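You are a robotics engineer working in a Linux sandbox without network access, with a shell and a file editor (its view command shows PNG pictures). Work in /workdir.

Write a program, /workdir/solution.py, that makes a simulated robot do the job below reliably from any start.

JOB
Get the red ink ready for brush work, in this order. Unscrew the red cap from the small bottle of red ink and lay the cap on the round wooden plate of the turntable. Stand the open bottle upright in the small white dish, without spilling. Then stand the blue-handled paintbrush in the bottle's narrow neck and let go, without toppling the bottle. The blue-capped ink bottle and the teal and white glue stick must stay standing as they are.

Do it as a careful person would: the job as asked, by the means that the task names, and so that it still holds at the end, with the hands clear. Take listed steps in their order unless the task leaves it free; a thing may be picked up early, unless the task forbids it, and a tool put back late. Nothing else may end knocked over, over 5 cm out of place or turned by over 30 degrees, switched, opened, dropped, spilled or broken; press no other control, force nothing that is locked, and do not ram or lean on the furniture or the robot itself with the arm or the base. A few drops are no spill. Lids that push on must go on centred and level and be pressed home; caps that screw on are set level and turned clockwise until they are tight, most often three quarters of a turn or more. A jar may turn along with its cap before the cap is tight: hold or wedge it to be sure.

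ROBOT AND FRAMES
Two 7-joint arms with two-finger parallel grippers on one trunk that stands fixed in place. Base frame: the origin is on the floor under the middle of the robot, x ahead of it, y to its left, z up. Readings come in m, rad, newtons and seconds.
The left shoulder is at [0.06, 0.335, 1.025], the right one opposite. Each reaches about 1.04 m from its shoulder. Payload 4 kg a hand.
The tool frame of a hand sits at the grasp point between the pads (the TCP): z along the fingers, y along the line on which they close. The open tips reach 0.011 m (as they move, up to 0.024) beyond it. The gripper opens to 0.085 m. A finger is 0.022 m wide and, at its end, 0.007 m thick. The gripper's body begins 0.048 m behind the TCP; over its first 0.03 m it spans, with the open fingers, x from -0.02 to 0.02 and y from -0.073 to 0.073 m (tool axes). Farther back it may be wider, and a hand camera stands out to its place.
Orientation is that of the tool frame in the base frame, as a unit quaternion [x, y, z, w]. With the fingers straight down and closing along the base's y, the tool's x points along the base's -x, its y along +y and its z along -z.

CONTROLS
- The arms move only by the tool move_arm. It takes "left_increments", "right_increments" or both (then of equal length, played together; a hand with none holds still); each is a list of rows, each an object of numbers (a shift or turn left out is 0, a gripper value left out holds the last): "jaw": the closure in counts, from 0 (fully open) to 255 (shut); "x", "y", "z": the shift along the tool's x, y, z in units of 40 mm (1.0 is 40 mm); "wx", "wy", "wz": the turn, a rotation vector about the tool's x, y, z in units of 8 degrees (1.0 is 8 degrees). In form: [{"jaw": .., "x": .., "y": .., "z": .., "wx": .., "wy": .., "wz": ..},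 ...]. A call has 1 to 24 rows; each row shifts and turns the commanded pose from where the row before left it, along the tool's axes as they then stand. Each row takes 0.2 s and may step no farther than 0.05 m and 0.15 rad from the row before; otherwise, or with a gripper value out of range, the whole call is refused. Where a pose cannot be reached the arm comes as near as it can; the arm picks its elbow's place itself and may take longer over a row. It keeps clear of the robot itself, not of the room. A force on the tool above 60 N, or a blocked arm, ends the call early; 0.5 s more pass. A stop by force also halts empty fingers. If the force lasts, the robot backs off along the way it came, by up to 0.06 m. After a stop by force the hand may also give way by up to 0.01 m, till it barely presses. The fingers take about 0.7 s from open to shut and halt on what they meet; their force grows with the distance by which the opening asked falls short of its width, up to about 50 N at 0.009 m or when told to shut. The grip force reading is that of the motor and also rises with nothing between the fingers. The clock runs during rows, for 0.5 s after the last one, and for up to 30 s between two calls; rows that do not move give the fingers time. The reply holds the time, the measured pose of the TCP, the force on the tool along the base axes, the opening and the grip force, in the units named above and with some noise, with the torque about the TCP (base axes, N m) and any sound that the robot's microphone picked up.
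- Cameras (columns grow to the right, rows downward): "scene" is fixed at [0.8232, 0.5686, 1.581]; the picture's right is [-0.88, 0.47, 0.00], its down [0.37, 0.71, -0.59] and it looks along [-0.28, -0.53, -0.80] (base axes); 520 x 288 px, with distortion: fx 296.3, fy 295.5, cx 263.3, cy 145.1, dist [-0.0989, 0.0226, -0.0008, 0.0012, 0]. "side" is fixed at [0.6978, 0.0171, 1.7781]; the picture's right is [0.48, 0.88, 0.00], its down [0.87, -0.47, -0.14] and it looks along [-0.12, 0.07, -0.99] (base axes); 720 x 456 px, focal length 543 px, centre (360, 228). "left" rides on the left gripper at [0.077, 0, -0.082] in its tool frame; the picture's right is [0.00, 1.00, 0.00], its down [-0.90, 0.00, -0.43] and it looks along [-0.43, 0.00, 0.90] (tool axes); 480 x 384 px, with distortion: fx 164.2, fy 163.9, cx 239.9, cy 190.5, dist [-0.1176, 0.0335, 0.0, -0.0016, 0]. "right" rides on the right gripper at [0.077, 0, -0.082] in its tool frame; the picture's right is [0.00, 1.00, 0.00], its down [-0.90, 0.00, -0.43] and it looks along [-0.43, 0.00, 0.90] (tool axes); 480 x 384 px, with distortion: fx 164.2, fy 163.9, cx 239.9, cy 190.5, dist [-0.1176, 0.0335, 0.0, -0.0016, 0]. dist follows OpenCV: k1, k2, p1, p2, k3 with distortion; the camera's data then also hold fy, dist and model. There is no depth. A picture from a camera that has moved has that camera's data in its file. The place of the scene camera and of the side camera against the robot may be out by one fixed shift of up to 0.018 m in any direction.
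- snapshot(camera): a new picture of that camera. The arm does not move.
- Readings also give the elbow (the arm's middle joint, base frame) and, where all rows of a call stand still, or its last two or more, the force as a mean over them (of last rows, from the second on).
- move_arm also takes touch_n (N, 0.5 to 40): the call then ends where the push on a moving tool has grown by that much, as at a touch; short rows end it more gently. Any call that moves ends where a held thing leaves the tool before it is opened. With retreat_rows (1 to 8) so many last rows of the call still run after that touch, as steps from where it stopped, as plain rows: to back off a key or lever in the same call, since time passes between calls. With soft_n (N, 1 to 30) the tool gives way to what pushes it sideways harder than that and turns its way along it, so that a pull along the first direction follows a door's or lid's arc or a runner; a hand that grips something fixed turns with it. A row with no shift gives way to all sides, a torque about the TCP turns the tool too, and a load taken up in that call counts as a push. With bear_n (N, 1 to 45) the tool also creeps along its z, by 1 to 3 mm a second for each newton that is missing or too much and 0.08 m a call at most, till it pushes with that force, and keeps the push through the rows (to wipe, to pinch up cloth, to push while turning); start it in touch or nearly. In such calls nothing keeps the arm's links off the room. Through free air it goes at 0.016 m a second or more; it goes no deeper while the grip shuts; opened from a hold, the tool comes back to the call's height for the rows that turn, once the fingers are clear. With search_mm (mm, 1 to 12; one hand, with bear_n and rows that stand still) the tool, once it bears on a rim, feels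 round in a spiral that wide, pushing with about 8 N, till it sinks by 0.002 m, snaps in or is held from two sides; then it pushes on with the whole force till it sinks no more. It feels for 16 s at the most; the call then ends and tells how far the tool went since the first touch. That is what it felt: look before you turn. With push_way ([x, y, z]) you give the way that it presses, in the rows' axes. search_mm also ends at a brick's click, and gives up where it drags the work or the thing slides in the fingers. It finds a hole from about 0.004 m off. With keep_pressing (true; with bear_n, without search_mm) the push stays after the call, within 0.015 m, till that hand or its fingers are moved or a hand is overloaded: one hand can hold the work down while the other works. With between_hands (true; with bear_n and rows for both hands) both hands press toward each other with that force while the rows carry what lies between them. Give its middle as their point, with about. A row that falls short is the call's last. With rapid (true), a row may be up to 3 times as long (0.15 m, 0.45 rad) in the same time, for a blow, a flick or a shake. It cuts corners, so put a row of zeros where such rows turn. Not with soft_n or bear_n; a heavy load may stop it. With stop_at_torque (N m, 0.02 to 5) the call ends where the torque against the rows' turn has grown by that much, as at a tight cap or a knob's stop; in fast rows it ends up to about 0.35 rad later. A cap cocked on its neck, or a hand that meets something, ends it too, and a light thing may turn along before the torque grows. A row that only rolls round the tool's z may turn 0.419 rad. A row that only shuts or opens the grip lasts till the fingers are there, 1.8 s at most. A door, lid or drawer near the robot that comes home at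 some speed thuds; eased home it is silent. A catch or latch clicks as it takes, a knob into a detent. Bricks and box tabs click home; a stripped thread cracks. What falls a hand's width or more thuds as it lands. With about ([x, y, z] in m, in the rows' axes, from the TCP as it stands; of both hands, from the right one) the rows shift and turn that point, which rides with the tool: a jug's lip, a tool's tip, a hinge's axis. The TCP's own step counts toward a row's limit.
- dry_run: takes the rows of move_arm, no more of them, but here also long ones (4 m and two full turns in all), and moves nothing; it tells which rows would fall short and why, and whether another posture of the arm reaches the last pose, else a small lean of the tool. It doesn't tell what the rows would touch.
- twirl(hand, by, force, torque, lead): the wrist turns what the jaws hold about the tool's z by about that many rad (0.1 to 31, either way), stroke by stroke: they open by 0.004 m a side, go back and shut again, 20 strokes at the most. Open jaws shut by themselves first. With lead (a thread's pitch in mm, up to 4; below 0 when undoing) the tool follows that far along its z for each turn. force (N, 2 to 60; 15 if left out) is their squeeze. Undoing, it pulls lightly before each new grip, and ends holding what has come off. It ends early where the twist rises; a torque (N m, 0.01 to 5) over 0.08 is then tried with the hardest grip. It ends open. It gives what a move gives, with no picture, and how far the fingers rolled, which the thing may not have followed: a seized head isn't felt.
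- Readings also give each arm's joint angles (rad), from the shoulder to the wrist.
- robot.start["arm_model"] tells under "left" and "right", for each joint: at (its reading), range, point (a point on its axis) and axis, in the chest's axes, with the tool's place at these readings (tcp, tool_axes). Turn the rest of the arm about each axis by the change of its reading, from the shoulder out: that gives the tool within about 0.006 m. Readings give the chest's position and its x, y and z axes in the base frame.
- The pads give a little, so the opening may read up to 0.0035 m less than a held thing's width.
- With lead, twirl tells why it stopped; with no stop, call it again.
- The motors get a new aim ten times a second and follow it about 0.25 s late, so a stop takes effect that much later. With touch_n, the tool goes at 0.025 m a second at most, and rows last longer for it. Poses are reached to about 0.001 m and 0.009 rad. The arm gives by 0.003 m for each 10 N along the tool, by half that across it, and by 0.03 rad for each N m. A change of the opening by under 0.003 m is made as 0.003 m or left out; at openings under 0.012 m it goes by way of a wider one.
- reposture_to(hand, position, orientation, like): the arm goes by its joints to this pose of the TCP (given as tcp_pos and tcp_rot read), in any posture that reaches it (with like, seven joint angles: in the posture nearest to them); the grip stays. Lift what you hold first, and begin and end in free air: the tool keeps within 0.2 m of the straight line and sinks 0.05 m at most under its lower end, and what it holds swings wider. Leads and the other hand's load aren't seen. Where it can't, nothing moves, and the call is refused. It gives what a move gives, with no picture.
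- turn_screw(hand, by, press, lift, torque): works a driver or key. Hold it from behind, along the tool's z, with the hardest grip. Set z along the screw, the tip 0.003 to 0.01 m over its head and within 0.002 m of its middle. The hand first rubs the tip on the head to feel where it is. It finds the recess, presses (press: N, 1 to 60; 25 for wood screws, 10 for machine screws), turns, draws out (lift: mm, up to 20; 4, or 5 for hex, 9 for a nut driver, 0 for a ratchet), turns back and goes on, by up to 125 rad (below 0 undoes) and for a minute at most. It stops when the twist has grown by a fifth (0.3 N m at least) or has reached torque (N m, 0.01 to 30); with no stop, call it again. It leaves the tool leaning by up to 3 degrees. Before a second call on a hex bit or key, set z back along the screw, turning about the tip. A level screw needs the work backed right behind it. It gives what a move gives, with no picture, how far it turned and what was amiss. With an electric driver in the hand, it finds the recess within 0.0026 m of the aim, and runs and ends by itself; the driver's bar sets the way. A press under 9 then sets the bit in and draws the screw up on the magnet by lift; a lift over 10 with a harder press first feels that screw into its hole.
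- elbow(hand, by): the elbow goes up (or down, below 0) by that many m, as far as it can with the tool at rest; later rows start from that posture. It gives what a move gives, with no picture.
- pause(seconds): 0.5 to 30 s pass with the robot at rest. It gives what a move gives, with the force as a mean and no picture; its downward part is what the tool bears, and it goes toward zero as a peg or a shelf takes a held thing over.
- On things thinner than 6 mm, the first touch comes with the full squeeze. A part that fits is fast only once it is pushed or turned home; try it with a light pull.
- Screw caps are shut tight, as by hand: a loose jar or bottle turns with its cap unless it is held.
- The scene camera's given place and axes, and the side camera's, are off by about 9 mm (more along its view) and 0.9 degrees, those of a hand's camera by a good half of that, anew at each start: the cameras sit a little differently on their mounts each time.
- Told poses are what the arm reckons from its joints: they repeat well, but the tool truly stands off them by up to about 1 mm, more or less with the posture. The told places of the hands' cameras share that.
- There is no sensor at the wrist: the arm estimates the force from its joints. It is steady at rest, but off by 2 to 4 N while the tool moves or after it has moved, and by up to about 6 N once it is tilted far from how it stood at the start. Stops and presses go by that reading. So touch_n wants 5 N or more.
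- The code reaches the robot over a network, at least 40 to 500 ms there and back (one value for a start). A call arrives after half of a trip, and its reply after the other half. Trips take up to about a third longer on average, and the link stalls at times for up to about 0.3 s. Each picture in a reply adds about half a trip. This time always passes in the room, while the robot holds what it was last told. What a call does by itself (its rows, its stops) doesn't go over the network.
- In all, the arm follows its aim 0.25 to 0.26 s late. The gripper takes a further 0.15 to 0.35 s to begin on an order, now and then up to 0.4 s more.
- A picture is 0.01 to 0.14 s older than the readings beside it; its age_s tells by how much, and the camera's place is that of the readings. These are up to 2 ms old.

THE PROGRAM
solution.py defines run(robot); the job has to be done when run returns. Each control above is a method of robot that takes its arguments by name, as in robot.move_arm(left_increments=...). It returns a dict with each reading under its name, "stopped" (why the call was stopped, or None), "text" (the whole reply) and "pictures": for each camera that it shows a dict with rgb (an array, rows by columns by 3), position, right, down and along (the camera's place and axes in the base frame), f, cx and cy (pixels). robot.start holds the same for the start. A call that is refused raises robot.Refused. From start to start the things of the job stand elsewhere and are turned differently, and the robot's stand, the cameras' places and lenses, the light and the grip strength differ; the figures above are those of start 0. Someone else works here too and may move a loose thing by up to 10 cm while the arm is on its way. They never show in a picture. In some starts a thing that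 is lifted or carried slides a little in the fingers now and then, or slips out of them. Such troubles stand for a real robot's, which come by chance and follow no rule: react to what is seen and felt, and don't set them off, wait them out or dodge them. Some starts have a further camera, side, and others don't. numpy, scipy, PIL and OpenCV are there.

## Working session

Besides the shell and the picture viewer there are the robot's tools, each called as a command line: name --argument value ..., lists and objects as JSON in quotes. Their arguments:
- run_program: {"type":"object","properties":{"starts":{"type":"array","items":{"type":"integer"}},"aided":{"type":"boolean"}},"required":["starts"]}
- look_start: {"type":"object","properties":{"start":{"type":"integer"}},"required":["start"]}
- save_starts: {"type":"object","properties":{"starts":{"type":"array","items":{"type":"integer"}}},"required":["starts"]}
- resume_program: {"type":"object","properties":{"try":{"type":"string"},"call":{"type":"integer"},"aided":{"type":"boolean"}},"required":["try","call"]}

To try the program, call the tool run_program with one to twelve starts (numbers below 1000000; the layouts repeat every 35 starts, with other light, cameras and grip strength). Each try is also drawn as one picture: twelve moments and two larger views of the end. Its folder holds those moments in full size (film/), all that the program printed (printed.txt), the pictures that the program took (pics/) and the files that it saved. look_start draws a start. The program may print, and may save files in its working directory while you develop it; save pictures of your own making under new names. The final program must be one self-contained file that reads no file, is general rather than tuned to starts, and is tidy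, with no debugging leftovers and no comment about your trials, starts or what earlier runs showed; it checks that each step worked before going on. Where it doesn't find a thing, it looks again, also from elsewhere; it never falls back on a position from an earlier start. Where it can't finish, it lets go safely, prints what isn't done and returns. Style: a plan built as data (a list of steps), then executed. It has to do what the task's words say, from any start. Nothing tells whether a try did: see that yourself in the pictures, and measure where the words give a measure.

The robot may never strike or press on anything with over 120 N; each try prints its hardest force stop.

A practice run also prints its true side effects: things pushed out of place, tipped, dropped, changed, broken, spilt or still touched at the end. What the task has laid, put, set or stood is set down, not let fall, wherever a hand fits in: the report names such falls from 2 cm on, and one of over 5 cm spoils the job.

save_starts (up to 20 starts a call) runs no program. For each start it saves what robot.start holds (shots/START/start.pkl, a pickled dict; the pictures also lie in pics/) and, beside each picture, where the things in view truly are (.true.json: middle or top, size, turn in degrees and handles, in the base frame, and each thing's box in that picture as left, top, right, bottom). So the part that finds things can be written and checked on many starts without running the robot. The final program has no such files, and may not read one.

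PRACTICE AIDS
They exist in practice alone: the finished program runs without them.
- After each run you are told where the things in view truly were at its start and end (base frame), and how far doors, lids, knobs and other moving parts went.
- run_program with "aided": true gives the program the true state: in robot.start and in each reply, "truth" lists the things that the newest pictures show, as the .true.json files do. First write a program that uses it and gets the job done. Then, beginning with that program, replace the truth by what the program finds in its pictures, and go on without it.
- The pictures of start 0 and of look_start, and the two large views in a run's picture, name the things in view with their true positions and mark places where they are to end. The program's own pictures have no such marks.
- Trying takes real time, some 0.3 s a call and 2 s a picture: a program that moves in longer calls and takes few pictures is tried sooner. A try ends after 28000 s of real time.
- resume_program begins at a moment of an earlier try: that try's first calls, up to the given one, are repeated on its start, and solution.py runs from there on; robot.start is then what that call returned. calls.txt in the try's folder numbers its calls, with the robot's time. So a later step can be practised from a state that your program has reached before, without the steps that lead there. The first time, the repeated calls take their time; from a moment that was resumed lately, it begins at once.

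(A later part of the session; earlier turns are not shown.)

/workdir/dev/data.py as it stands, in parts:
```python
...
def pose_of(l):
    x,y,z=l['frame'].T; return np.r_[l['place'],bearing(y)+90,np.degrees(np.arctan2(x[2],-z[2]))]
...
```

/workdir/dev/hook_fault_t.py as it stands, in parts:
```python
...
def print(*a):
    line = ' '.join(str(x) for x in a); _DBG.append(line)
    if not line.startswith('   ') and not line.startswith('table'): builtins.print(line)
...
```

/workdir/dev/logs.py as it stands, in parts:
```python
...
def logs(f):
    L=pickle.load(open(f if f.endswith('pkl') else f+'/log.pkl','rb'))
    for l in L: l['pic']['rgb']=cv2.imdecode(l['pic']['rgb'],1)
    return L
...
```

run_program --starts '[45,46,47,48,49,50,51,52]' --aided true

```text
start 45: the program ran to its end; ended at 332 s after 197 calls; force stops 0; side effects: brush blue was dropped, not set down; picture: runs/021_start45/film.png
truly, at the start (base frame, m): ink bottle middle [0.72, 0.0, 0.778], turned -90.0 degrees; turntable top [0.65, 0.38, 0.795], turned -90.0 degrees; mixing dish middle [0.634, -0.003, 0.765], turned 6.0 degrees; ink brush middle [0.67, -0.21, 0.755], turned -90.0 degrees; ink bottle middle [0.76, -0.11, 0.778], turned -90.0 degrees; glue stick middle [0.656, 0.152, 0.798], turned 51.0 degrees; turntable plate middle [0.65, 0.38, 0.788], turned to -0.0 degrees (shut 0.0, open 360.0); ink bottle cap middle [0.72, 0.0, 0.803], turned -90.0 degrees; ink bottle cap middle [0.76, -0.11, 0.803], turned -90.0 degrees
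truly, at the end (base frame, m): ink bottle middle [0.635, -0.004, 0.785], turned -94.0 degrees; turntable top [0.65, 0.38, 0.795], turned -90.0 degrees; mixing dish middle [0.634, -0.003, 0.765], turned 6.0 degrees; ink brush middle [0.592, -0.023, 0.755], turned -142.0 degrees; ink bottle middle [0.76, -0.11, 0.778], turned -90.0 degrees; glue stick middle [0.656, 0.152, 0.798], turned 51.0 degrees; ink bottle cap middle [0.652, 0.382, 0.801], turned -48.0 degrees; turntable plate middle [0.65, 0.38, 0.788], turned to -0.0 degrees (shut 0.0, open 360.0)
truly, parts that move: turntable plate turns from 0 (shut) to 360 (open) degrees: -0 at the start, -0 to -0 on the way, -0 at the end
INJECT drop brush 23 of 38 [ 0.632 -0.103  0.964]
While trying to stand the brush in the bottle's neck: the brush slipped out of the right hand.
While trying to stand the brush in the bottle's neck: the right hand has no room or no reach to take the brush.
While trying to stand the brush in the bottle's neck: the right hand has no room or no reach to take the brush.
While trying to stand the brush in the bottle's neck: the right hand has no room or no reach to take the brush.
While trying to stand the brush in the bottle's neck: the right hand has no room or no reach to take the brush.
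While trying to stand the brush in the bottle's neck: the right hand has no room or no reach to take the brush.
While trying to stand the brush in the bottle's neck: the right hand has no room or no reach to take the brush.
Not done: stand the brush in the bottle's neck; draw the hands back and check the work.

start 46: the program ran to its end; ended at 279 s after 189 calls; force stops 0; side effects: none; picture: runs/021_start46/film.png
truly, at the start (base frame, m): ink bottle middle [0.67, -0.05, 0.778], turned -90.0 degrees; turntable top [0.6, 0.33, 0.795], turned -90.0 degrees; mixing dish middle [0.601, 0.036, 0.765], turned 80.0 degrees; ink brush middle [0.62, -0.26, 0.755], turned -90.0 degrees; ink bottle middle [0.71, -0.16, 0.778], turned -90.0 degrees; glue stick middle [0.502, 0.14, 0.798], turned -94.0 degrees; turntable plate middle [0.6, 0.33, 0.788], turned to -0.0 degrees (shut 0.0, open 360.0); model turntable middle [0.6, 0.33, 0.765], turned -90.0 degrees; ink bottle cap middle [0.67, -0.05, 0.803], turned -90.0 degrees; ink bottle cap middle [0.71, -0.16, 0.803], turned -90.0 degrees
truly, at the end (base frame, m): ink bottle middle [0.602, 0.036, 0.785], turned -97.0 degrees; turntable top [0.6, 0.33, 0.795], turned -90.0 degrees; mixing dish middle [0.601, 0.036, 0.765], turned 80.0 degrees; ink brush middle [0.55, -0.019, 0.755], turned 27.0 degrees; ink bottle middle [0.71, -0.16, 0.778], turned -90.0 degrees; glue stick middle [0.502, 0.14, 0.798], turned -94.0 degrees; ink bottle cap middle [0.601, 0.333, 0.801], turned -56.0 degrees; turntable plate middle [0.6, 0.33, 0.788], turned to -0.0 degrees (shut 0.0, open 360.0); ink bottle cap middle [0.71, -0.16, 0.803], turned -90.0 degrees
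truly, parts that move: turntable plate turns from 0 (shut) to 360 (open) degrees: -0 at the start, -0 to -0 on the way, -0 at the end
INJECT drop brush 18 of 26 [ 0.592 -0.037  0.925]
While trying to stand the brush in the bottle's neck: the brush slipped out of the right hand.
While trying to stand the brush in the bottle's neck: the right hand has no room or no reach to take the brush.
While trying to stand the brush in the bottle's neck: the right hand has no room or no reach to take the brush.
While trying to stand the brush in the bottle's neck: the right hand has no room or no reach to take the brush.
While trying to stand the brush in the bottle's neck: the right hand has no room or no reach to take the brush.
While trying to stand the brush in the bottle's neck: the right hand has no room or no reach to take the brush.
While trying to stand the brush in the bottle's neck: the right hand has no room or no reach to take the brush.
Not done: stand the brush in the bottle's neck; draw the hands back and check the work.

start 47: the program ran to its end; ended at 326 s after 237 calls; force stops 0; side effects: none; picture: runs/021_start47/film.png
truly, at the start (base frame, m): ink bottle middle [0.72, -0.05, 0.778], turned -90.0 degrees; turntable top [0.65, 0.33, 0.795], turned -90.0 degrees; mixing dish middle [0.609, 0.052, 0.765], turned -130.0 degrees; ink brush middle [0.67, -0.26, 0.755], turned -90.0 degrees; ink bottle middle [0.76, -0.16, 0.778], turned -90.0 degrees; glue stick middle [0.687, 0.18, 0.798], turned -132.0 degrees; turntable plate middle [0.65, 0.33, 0.788], turned to -0.0 degrees (shut 0.0, open 360.0); model turntable middle [0.65, 0.33, 0.765], turned -90.0 degrees; ink bottle cap middle [0.76, -0.16, 0.803], turned -90.0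 degrees; ink bottle cap middle [0.72, -0.05, 0.803], turned -90.0 degrees
truly, at the end (base frame, m): ink bottle middle [0.61, 0.051, 0.785], turned -96.0 degrees; turntable top [0.65, 0.33, 0.795], turned -89.0 degrees; mixing dish middle [0.609, 0.052, 0.765], turned -130.0 degrees; ink brush middle [0.626, 0.062, 0.849], turned -160.0 degrees; ink bottle middle [0.76, -0.16, 0.778], turned -90.0 degrees; glue stick middle [0.687, 0.18, 0.798], turned -132.0 degrees; ink bottle cap middle [0.652, 0.333, 0.801], turned -45.0 degrees; turntable plate middle [0.65, 0.33, 0.788], turned to 0.8 degrees (shut 0.0, open 360.0)
truly, parts that move: turntable plate turns from 0 (shut) to 360 (open) degrees: -0 at the start, -0 to 0.8 on the way, 0.8 at the end
INJECT drop brush 2 of 26 [ 0.634 -0.215  0.831]
While trying to stand the brush in the bottle's neck: the brush slipped out of the right hand.
The job is done.

start 48: the program ran to its end; ended at 318 s after 245 calls; force stops 0; side effects: none; picture: runs/021_start48/film.png
truly, at the start (base frame, m): ink bottle middle [0.67, 0.0, 0.778], turned -90.0 degrees; turntable top [0.6, 0.38, 0.795], turned -90.0 degrees; mixing dish middle [0.533, 0.056, 0.765], turned 56.0 degrees; ink brush middle [0.62, -0.21, 0.755], turned -90.0 degrees; ink bottle middle [0.71, -0.11, 0.778], turned -90.0 degrees; glue stick middle [0.734, 0.396, 0.798], turned -161.0 degrees; turntable plate middle [0.6, 0.38, 0.788], turned to -0.0 degrees (shut 0.0, open 360.0); ink bottle cap middle [0.67, 0.0, 0.803], turned -90.0 degrees; ink bottle cap middle [0.71, -0.11, 0.803], turned -90.0 degrees
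truly, at the end (base frame, m): ink bottle middle [0.533, 0.055, 0.785], turned -92.0 degrees; turntable top [0.6, 0.38, 0.795], turned -90.0 degrees; mixing dish middle [0.533, 0.056, 0.765], turned 56.0 degrees; ink brush middle [0.551, 0.06, 0.849], turned 171.0 degrees; ink bottle middle [0.71, -0.11, 0.778], turned -90.0 degrees; glue stick middle [0.734, 0.396, 0.798], turned -161.0 degrees; ink bottle cap middle [0.601, 0.384, 0.801], turned -26.0 degrees; turntable plate middle [0.6, 0.38, 0.788], turned to -0.3 degrees (shut 0.0, open 360.0)
truly, parts that move: turntable plate turns from 0 (shut) to 360 (open) degrees: -0 at the start, -0.3 to -0 on the way, -0.3 at the end
INJECT drop brush 7 of 40 [ 0.59  -0.213  0.936]
While trying to stand the brush in the bottle's neck: the brush slipped out of the right hand.
The job is done.

start 49: the program ran to its end; ended at 306 s after 185 calls; force stops 0; side effects: none; picture: runs/021_start49/film.png
truly, at the start (base frame, m): ink bottle middle [0.72, -0.1, 0.778], turned -90.0 degrees; turntable top [0.65, 0.28, 0.795], turned -90.0 degrees; mixing dish middle [0.595, 0.018, 0.765], turned 44.0 degrees; ink brush middle [0.67, -0.31, 0.755], turned -90.0 degrees; ink bottle middle [0.76, -0.21, 0.778], turned -90.0 degrees; glue stick middle [0.775, 0.191, 0.798], turned 164.0 degrees; turntable plate middle [0.65, 0.28, 0.788], turned to -0.0 degrees (shut 0.0, open 360.0); model turntable middle [0.65, 0.28, 0.765], turned -90.0 degrees; ink bottle cap middle [0.72, -0.1, 0.803], turned -90.0 degrees; ink bottle cap middle [0.76, -0.21, 0.803], turned -90.0 degrees
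truly, at the end (base frame, m): ink bottle middle [0.599, 0.012, 0.785], turned -99.0 degrees; turntable top [0.65, 0.28, 0.795], turned -90.0 degrees; mixing dish middle [0.595, 0.018, 0.765], turned 44.0 degrees; ink brush middle [0.688, -0.042, 0.755], turned -28.0 degrees; ink bottle middle [0.76, -0.21, 0.778], turned -90.0 degrees; glue stick middle [0.775, 0.191, 0.798], turned 164.0 degrees; ink bottle cap middle [0.651, 0.281, 0.801], turned -62.0 degrees; turntable plate middle [0.65, 0.28, 0.788], turned to 0.0 degrees (shut 0.0, open 360.0); ink bottle cap middle [0.76, -0.21, 0.803], turned -90.0 degrees
truly, parts that move: turntable plate turns from 0 (shut) to 360 (open) degrees: -0 at the start, -0 to -0 on the way, 0 at the end
While trying to stand the open bottle in the dish: the open bottle slipped out of the left hand.
INJECT drop brush 18 of 26 [ 0.598 -0.063  0.928]
While trying to stand the brush in the bottle's neck: the brush slipped out of the right hand.
While trying to stand the brush in the bottle's neck: the right hand has no room or no reach to take the brush.
While trying to stand the brush in the bottle's neck: the right hand has no room or no reach to take the brush.
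While trying to stand the brush in the bottle's neck: the right hand has no room or no reach to take the brush.
While trying to stand the brush in the bottle's neck: the right hand has no room or no reach to take the brush.
While trying to stand the brush in the bottle's neck: the right hand has no room or no reach to take the brush.
While trying to stand the brush in the bottle's neck: the right hand has no room or no reach to take the brush.
Not done: stand the brush in the bottle's neck; draw the hands back and check the work.

start 50: the program ran to its end; ended at 399 s after 235 calls; force stops 0; side effects: none; picture: runs/021_start50/film.png
truly, at the start (base frame, m): ink bottle middle [0.72, -0.05, 0.778], turned -90.0 degrees; turntable top [0.65, 0.33, 0.795], turned -90.0 degrees; mixing dish middle [0.578, 0.16, 0.765], turned -163.0 degrees; ink brush middle [0.67, -0.26, 0.755], turned -90.0 degrees; ink bottle middle [0.76, -0.16, 0.778], turned -90.0 degrees; glue stick middle [0.726, 0.168, 0.798], turned -96.0 degrees; ink bottle cap middle [0.76, -0.16, 0.803], turned -90.0 degrees; turntable plate middle [0.65, 0.33, 0.788], turned to -0.0 degrees (shut 0.0, open 360.0); ink bottle cap middle [0.72, -0.05, 0.803], turned -90.0 degrees; model turntable middle [0.65, 0.33, 0.765], turned -90.0 degrees
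truly, at the end (base frame, m): ink bottle middle [0.579, 0.158, 0.785], turned -87.0 degrees; turntable top [0.65, 0.33, 0.795], turned -91.0 degrees; mixing dish middle [0.578, 0.16, 0.765], turned -163.0 degrees; ink brush middle [0.595, 0.168, 0.849], turned -175.0 degrees; ink bottle middle [0.76, -0.16, 0.778], turned -90.0 degrees; glue stick middle [0.726, 0.168, 0.798], turned -96.0 degrees; ink bottle cap middle [0.651, 0.33, 0.801], turned -30.0 degrees; turntable plate middle [0.65, 0.33, 0.788], turned to -0.9 degrees (shut 0.0, open 360.0)
truly, parts that move: turntable plate turns from 0 (shut) to 360 (open) degrees: -0 at the start, -0.9 to -0 on the way, -0.9 at the end
INJECT drop brush 7 of 30 [ 0.618 -0.138  0.854]
While trying to stand the brush in the bottle's neck: the brush slipped out of the right hand.
The job is done.

start 51: the program ran to its end; ended at 678 s after 557 calls; force stops 0; side effects: ink red broken; spilled 27 ml or g; mixing dish was pushed out of place; something was spilt; picture: runs/021_start51/film.png
truly, at the start (base frame, m): ink bottle middle [0.72, 0.0, 0.778], turned -90.0 degrees; turntable top [0.65, 0.38, 0.795], turned -90.0 degrees; mixing dish middle [0.58, 0.231, 0.765], turned 92.0 degrees; ink brush middle [0.67, -0.21, 0.755], turned -90.0 degrees; ink bottle middle [0.76, -0.11, 0.778], turned -90.0 degrees; glue stick middle [0.774, 0.411, 0.798], turned -48.0 degrees; ink bottle cap middle [0.72, 0.0, 0.803], turned -90.0 degrees; ink bottle cap middle [0.76, -0.11, 0.803], turned -90.0 degrees; turntable plate middle [0.65, 0.38, 0.788], turned to -0.0 degrees (shut 0.0, open 360.0); model turntable middle [0.65, 0.38, 0.765], turned -90.0 degrees
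truly, at the end (base frame, m): ink bottle middle [8.001, -9.767, -60.023], turned -92.0 degrees; turntable top [0.65, 0.38, 0.795], turned -90.0 degrees; mixing dish middle [0.526, 0.051, 0.765], turned 111.0 degrees; ink brush middle [0.581, 0.077, 0.755], turned -174.0 degrees; ink bottle middle [0.76, -0.11, 0.778], turned -90.0 degrees; glue stick middle [0.774, 0.411, 0.798], turned -48.0 degrees; ink bottle cap middle [0.651, 0.382, 0.801], turned -27.0 degrees; turntable plate middle [0.65, 0.38, 0.788], turned to 0.1 degrees (shut 0.0, open 360.0)
truly, parts that move: turntable plate turns from 0 (shut) to 360 (open) degrees: -0 at the start, -0 to 0.1 on the way, 0.1 at the end
INJECT drop brush 9 of 32 [ 0.616 -0.062  0.862]
While trying to stand the brush in the bottle's neck: the brush slipped out of the right hand.
While trying to stand the brush in the bottle's neck: the brush slipped out of the right hand.
While trying to stand the brush in the bottle's neck: the right hand did not get where it was sent.
While trying to stand the brush in the bottle's neck: the open bottle is nowhere to be seen.
While trying to stand the brush in the bottle's neck: the open bottle is nowhere to be seen.
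While trying to stand the open bottle in the dish: the open bottle is nowhere to be seen.
While trying to stand the open bottle in the dish: the open bottle is nowhere to be seen.
While trying to stand the open bottle in the dish: the open bottle is nowhere to be seen.
While trying to stand the open bottle in the dish: the open bottle is nowhere to be seen.
While trying to stand the open bottle in the dish: the open bottle is nowhere to be seen.
Not done: stand the open bottle in the dish; stand the brush in the bottle's neck; draw the hands back and check the work.

start 52: the program ran to its end; ended at 293 s after 191 calls; force stops 0; side effects: none; picture: runs/021_start52/film.png
truly, at the start (base frame, m): ink bottle middle [0.72, -0.1, 0.778], turned -90.0 degrees; turntable top [0.65, 0.28, 0.795], turned -90.0 degrees; mixing dish middle [0.593, 0.095, 0.765], turned -113.0 degrees; ink brush middle [0.67, -0.31, 0.755], turned -90.0 degrees; ink bottle middle [0.76, -0.21, 0.778], turned -90.0 degrees; glue stick middle [0.761, 0.349, 0.798], turned -147.0 degrees; turntable plate middle [0.65, 0.28, 0.788], turned to -0.0 degrees (shut 0.0, open 360.0); model turntable middle [0.65, 0.28, 0.765], turned -90.0 degrees; ink bottle cap middle [0.76, -0.21, 0.803], turned -90.0 degrees; ink bottle cap middle [0.72, -0.1, 0.803], turned -90.0 degrees
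truly, at the end (base frame, m): ink bottle middle [0.594, 0.094, 0.785], turned -91.0 degrees; turntable top [0.65, 0.28, 0.795], turned -90.0 degrees; mixing dish middle [0.593, 0.095, 0.765], turned -113.0 degrees; ink brush middle [0.649, 0.023, 0.755], turned 159.0 degrees; ink bottle middle [0.76, -0.21, 0.778], turned -90.0 degrees; glue stick middle [0.761, 0.349, 0.798], turned -147.0 degrees; ink bottle cap middle [0.651, 0.284, 0.801], turned -107.0 degrees; turntable plate middle [0.65, 0.28, 0.788], turned to -0.2 degrees (shut 0.0, open 360.0); ink bottle cap middle [0.76, -0.21, 0.803], turned -90.0 degrees
truly, parts that move: turntable plate turns from 0 (shut) to 360 (open) degrees: -0 at the start, -0.2 to -0 on the way, -0.2 at the end
INJECT drop brush 21 of 30 [ 0.596 -0.005  0.928]
While trying to stand the brush in the bottle's neck: the brush slipped out of the right hand.
While trying to stand the brush in the bottle's neck: the right hand has no room or no reach to take the brush.
While trying to stand the brush in the bottle's neck: the right hand has no room or no reach to take the brush.
While trying to stand the brush in the bottle's neck: the right hand has no room or no reach to take the brush.
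While trying to stand the brush in the bottle's neck: the right hand has no room or no reach to take the brush.
While trying to stand the brush in the bottle's neck: the right hand has no room or no reach to take the brush.
While trying to stand the brush in the bottle's neck: the right hand has no room or no reach to take the brush.
Not done: stand the brush in the bottle's neck; draw the hands back and check the work.
```

```bash
cd /workdir; grep -A22 "INJECT" runs/021_start51/debug.txt | cut -c1-200; python3 - <<'EOF'
import sys; sys.path.insert(0,'dev')
from data import *
L=logs('runs/021_start51')
for i,l in enumerate(L[26:36],26): print(i,l['hand'],l['who'][:40],pose_of(l).round(3),l['things']['brush'].round(3).tolist(),l['other'][0].round(2))
EOF
```

```text
INJECT drop brush 9 of 32 [ 0.616 -0.062  0.862]
While trying to stand the brush in the bottle's neck: the brush slipped out of the right hand.
   T 27 watch<search_views<seek<regroup<attempt< brush [0.621, -0.098, 0.755] -130.0 91
   note 27 refresh<seek<regroup<attempt<attempt brush seen upd err [-0.7  0.6 -0. ] 
   note 27 seek<regroup<attempt<attempt brush seen upd err [-0.7  0.6 -0. ] 
   note 28 stays<as_planned<close_in<take_brush<stand_brush<a brush seen upd err [ 0.2  0.6 -0. ] 
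   note 29 stays<as_planned<close_in<take_brush<stand_brush<a brush seen upd err [ 1.   0.1 -0. ] 
   stop right move<_move2<feel_toward<take_brush<stand_brush<attempt<attem [ 0.5982 -0.0787  0.7783] [-1.2  1.4 -1.9] stopped in row 5 (right hand): TOUCH
   stop right move<_move2<feel_toward<take_brush<stand_brush<attempt<attem [ 0.5987 -0.0781  0.7759] [-2.4  2.7 -1.4] stopped in row 4 (right hand): TOUCH
   shut right 0.0088 [  0.5988  -0.0783   0.7771 -39.8154  35.0006] [-0.8  1.2 -2.5] 312.0
   stop right move<_move2<travel<aim_brush<stand_brush<attempt<attempt [0.5841 0.0711 0.8838] [-1.4  0.8 -1.6] stopped in row 12 (right hand): the held thing left the tool
While trying to stand the brush in the bottle's neck: the brush slipped out of the right hand.
   T 30 watch<search_views<seek<regroup<attempt< brush [0.579, 0.077, 0.755] -174.0 91
   note 30 refresh<seek<regroup<attempt<attempt brush seen upd err [-0.   1.8 -0. ] 
   note 30 seek<regroup<attempt<attempt brush seen upd err [-0.   1.7 -0. ] 
   note 31 stays<as_planned<close_in<take_brush<stand_brush<a brush seen upd err [ 0.   3.2 -0. ] 
   note 32 stays<as_planned<close_in<take_brush<stand_brush<a brush seen upd err [ 0.3  2.1 -0. ] 
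   stop right move<_move2<feel_toward<take_brush<stand_brush<attempt<attem [0.5781 0.1004 0.7751] [-1.2  0.2 -0.5] stopped in row 9 (right hand): TOUCH
   shut right 0.0092 [  0.578    0.1006   0.7762 -84.4054   5.3513] [ 0.5  1.2 -0.7] 339.7
   T 33 see_held_brush<aim_brush<stand_brush<att brush [0.588, 0.234, 0.93] 98.0 5
   held 33 (array([-3.1, -1.4, -2.5]), array([-1.1,  0.6, -1.1]))
   note 33 aim_brush<stand_brush<attempt<attempt open bottle seen  err [-0.6  0.2 -0.5] 
   note 33 aim_brush<stand_brush<attempt<attempt dish seen  err [-0.  -0.2 -0.5] 
26 right stays<as_planned<close_in<take_brush<sta [ 0.619 -0.213  0.798  3.405 35.17 ] [[0.765, -0.204, 0.755], [0.576, -0.215, 0.755]] [ 0.45  0.42  1.02 -0.27 19.7 ]
27 right watch<search_views<seek<regroup<attempt< [ 0.543 -0.112  0.918 24.787 20.435] [[0.68, -0.136, 0.755], [0.572, -0.011, 0.755]] [ 0.45  0.42  1.02 -0.27 19.7 ]
28 right stays<as_planned<close_in<take_brush<sta [  0.563  -0.052   0.832 -39.713  35.012] [[0.694, -0.158, 0.755], [0.547, -0.037, 0.755]] [ 0.45  0.42  1.02 -0.27 19.7 ]
29 right stays<as_planned<close_in<take_brush<sta [  0.582  -0.065   0.798 -39.199  34.953] [[0.695, -0.158, 0.755], [0.548, -0.037, 0.755]] [ 0.45  0.42  1.02 -0.27 19.7 ]
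30 right watch<search_views<seek<regroup<attempt< [ 0.511  0.008  0.918 37.481 19.84 ] [[0.58, -0.007, 0.755], [0.587, 0.134, 0.755]] [ 0.45  0.42  1.02 -0.27 19.7 ]
31 right stays<as_planned<close_in<take_brush<sta [  0.576   0.106   0.848 -83.915   4.788] [[0.589, -0.016, 0.755], [0.569, 0.173, 0.755]] [ 0.45  0.42  1.02 -0.27 19.7 ]
32 right stays<as_planned<close_in<take_brush<sta [  0.576   0.105   0.808 -83.918   4.703] [[0.589, -0.014, 0.755], [0.569, 0.175, 0.755]] [ 0.45  0.42  1.02 -0.27 19.7 ]
33 left see_held_brush<aim_brush<stand_brush<att [  0.51    0.353   0.915 -59.873  49.889] [[0.589, -0.015, 0.755], [0.57, 0.174, 0.755]] [   0.57    0.22    0.95 -150.15  -80.77]
34 left watch<search_views<seek<stand_brush<atte [  0.491   0.25    0.92  -11.299  20.246] [[0.589, -0.015, 0.755], [0.57, 0.174, 0.755]] [ 0.45 -0.42  1.02  0.23 20.04]
35 left search_views<seek<stand_brush<attempt<at [  0.57    0.051   0.99  -30.181  20.435] [[0.589, -0.015, 0.755], [0.57, 0.174, 0.755]] [ 0.45 -0.42  1.02  0.34 20.04]
```

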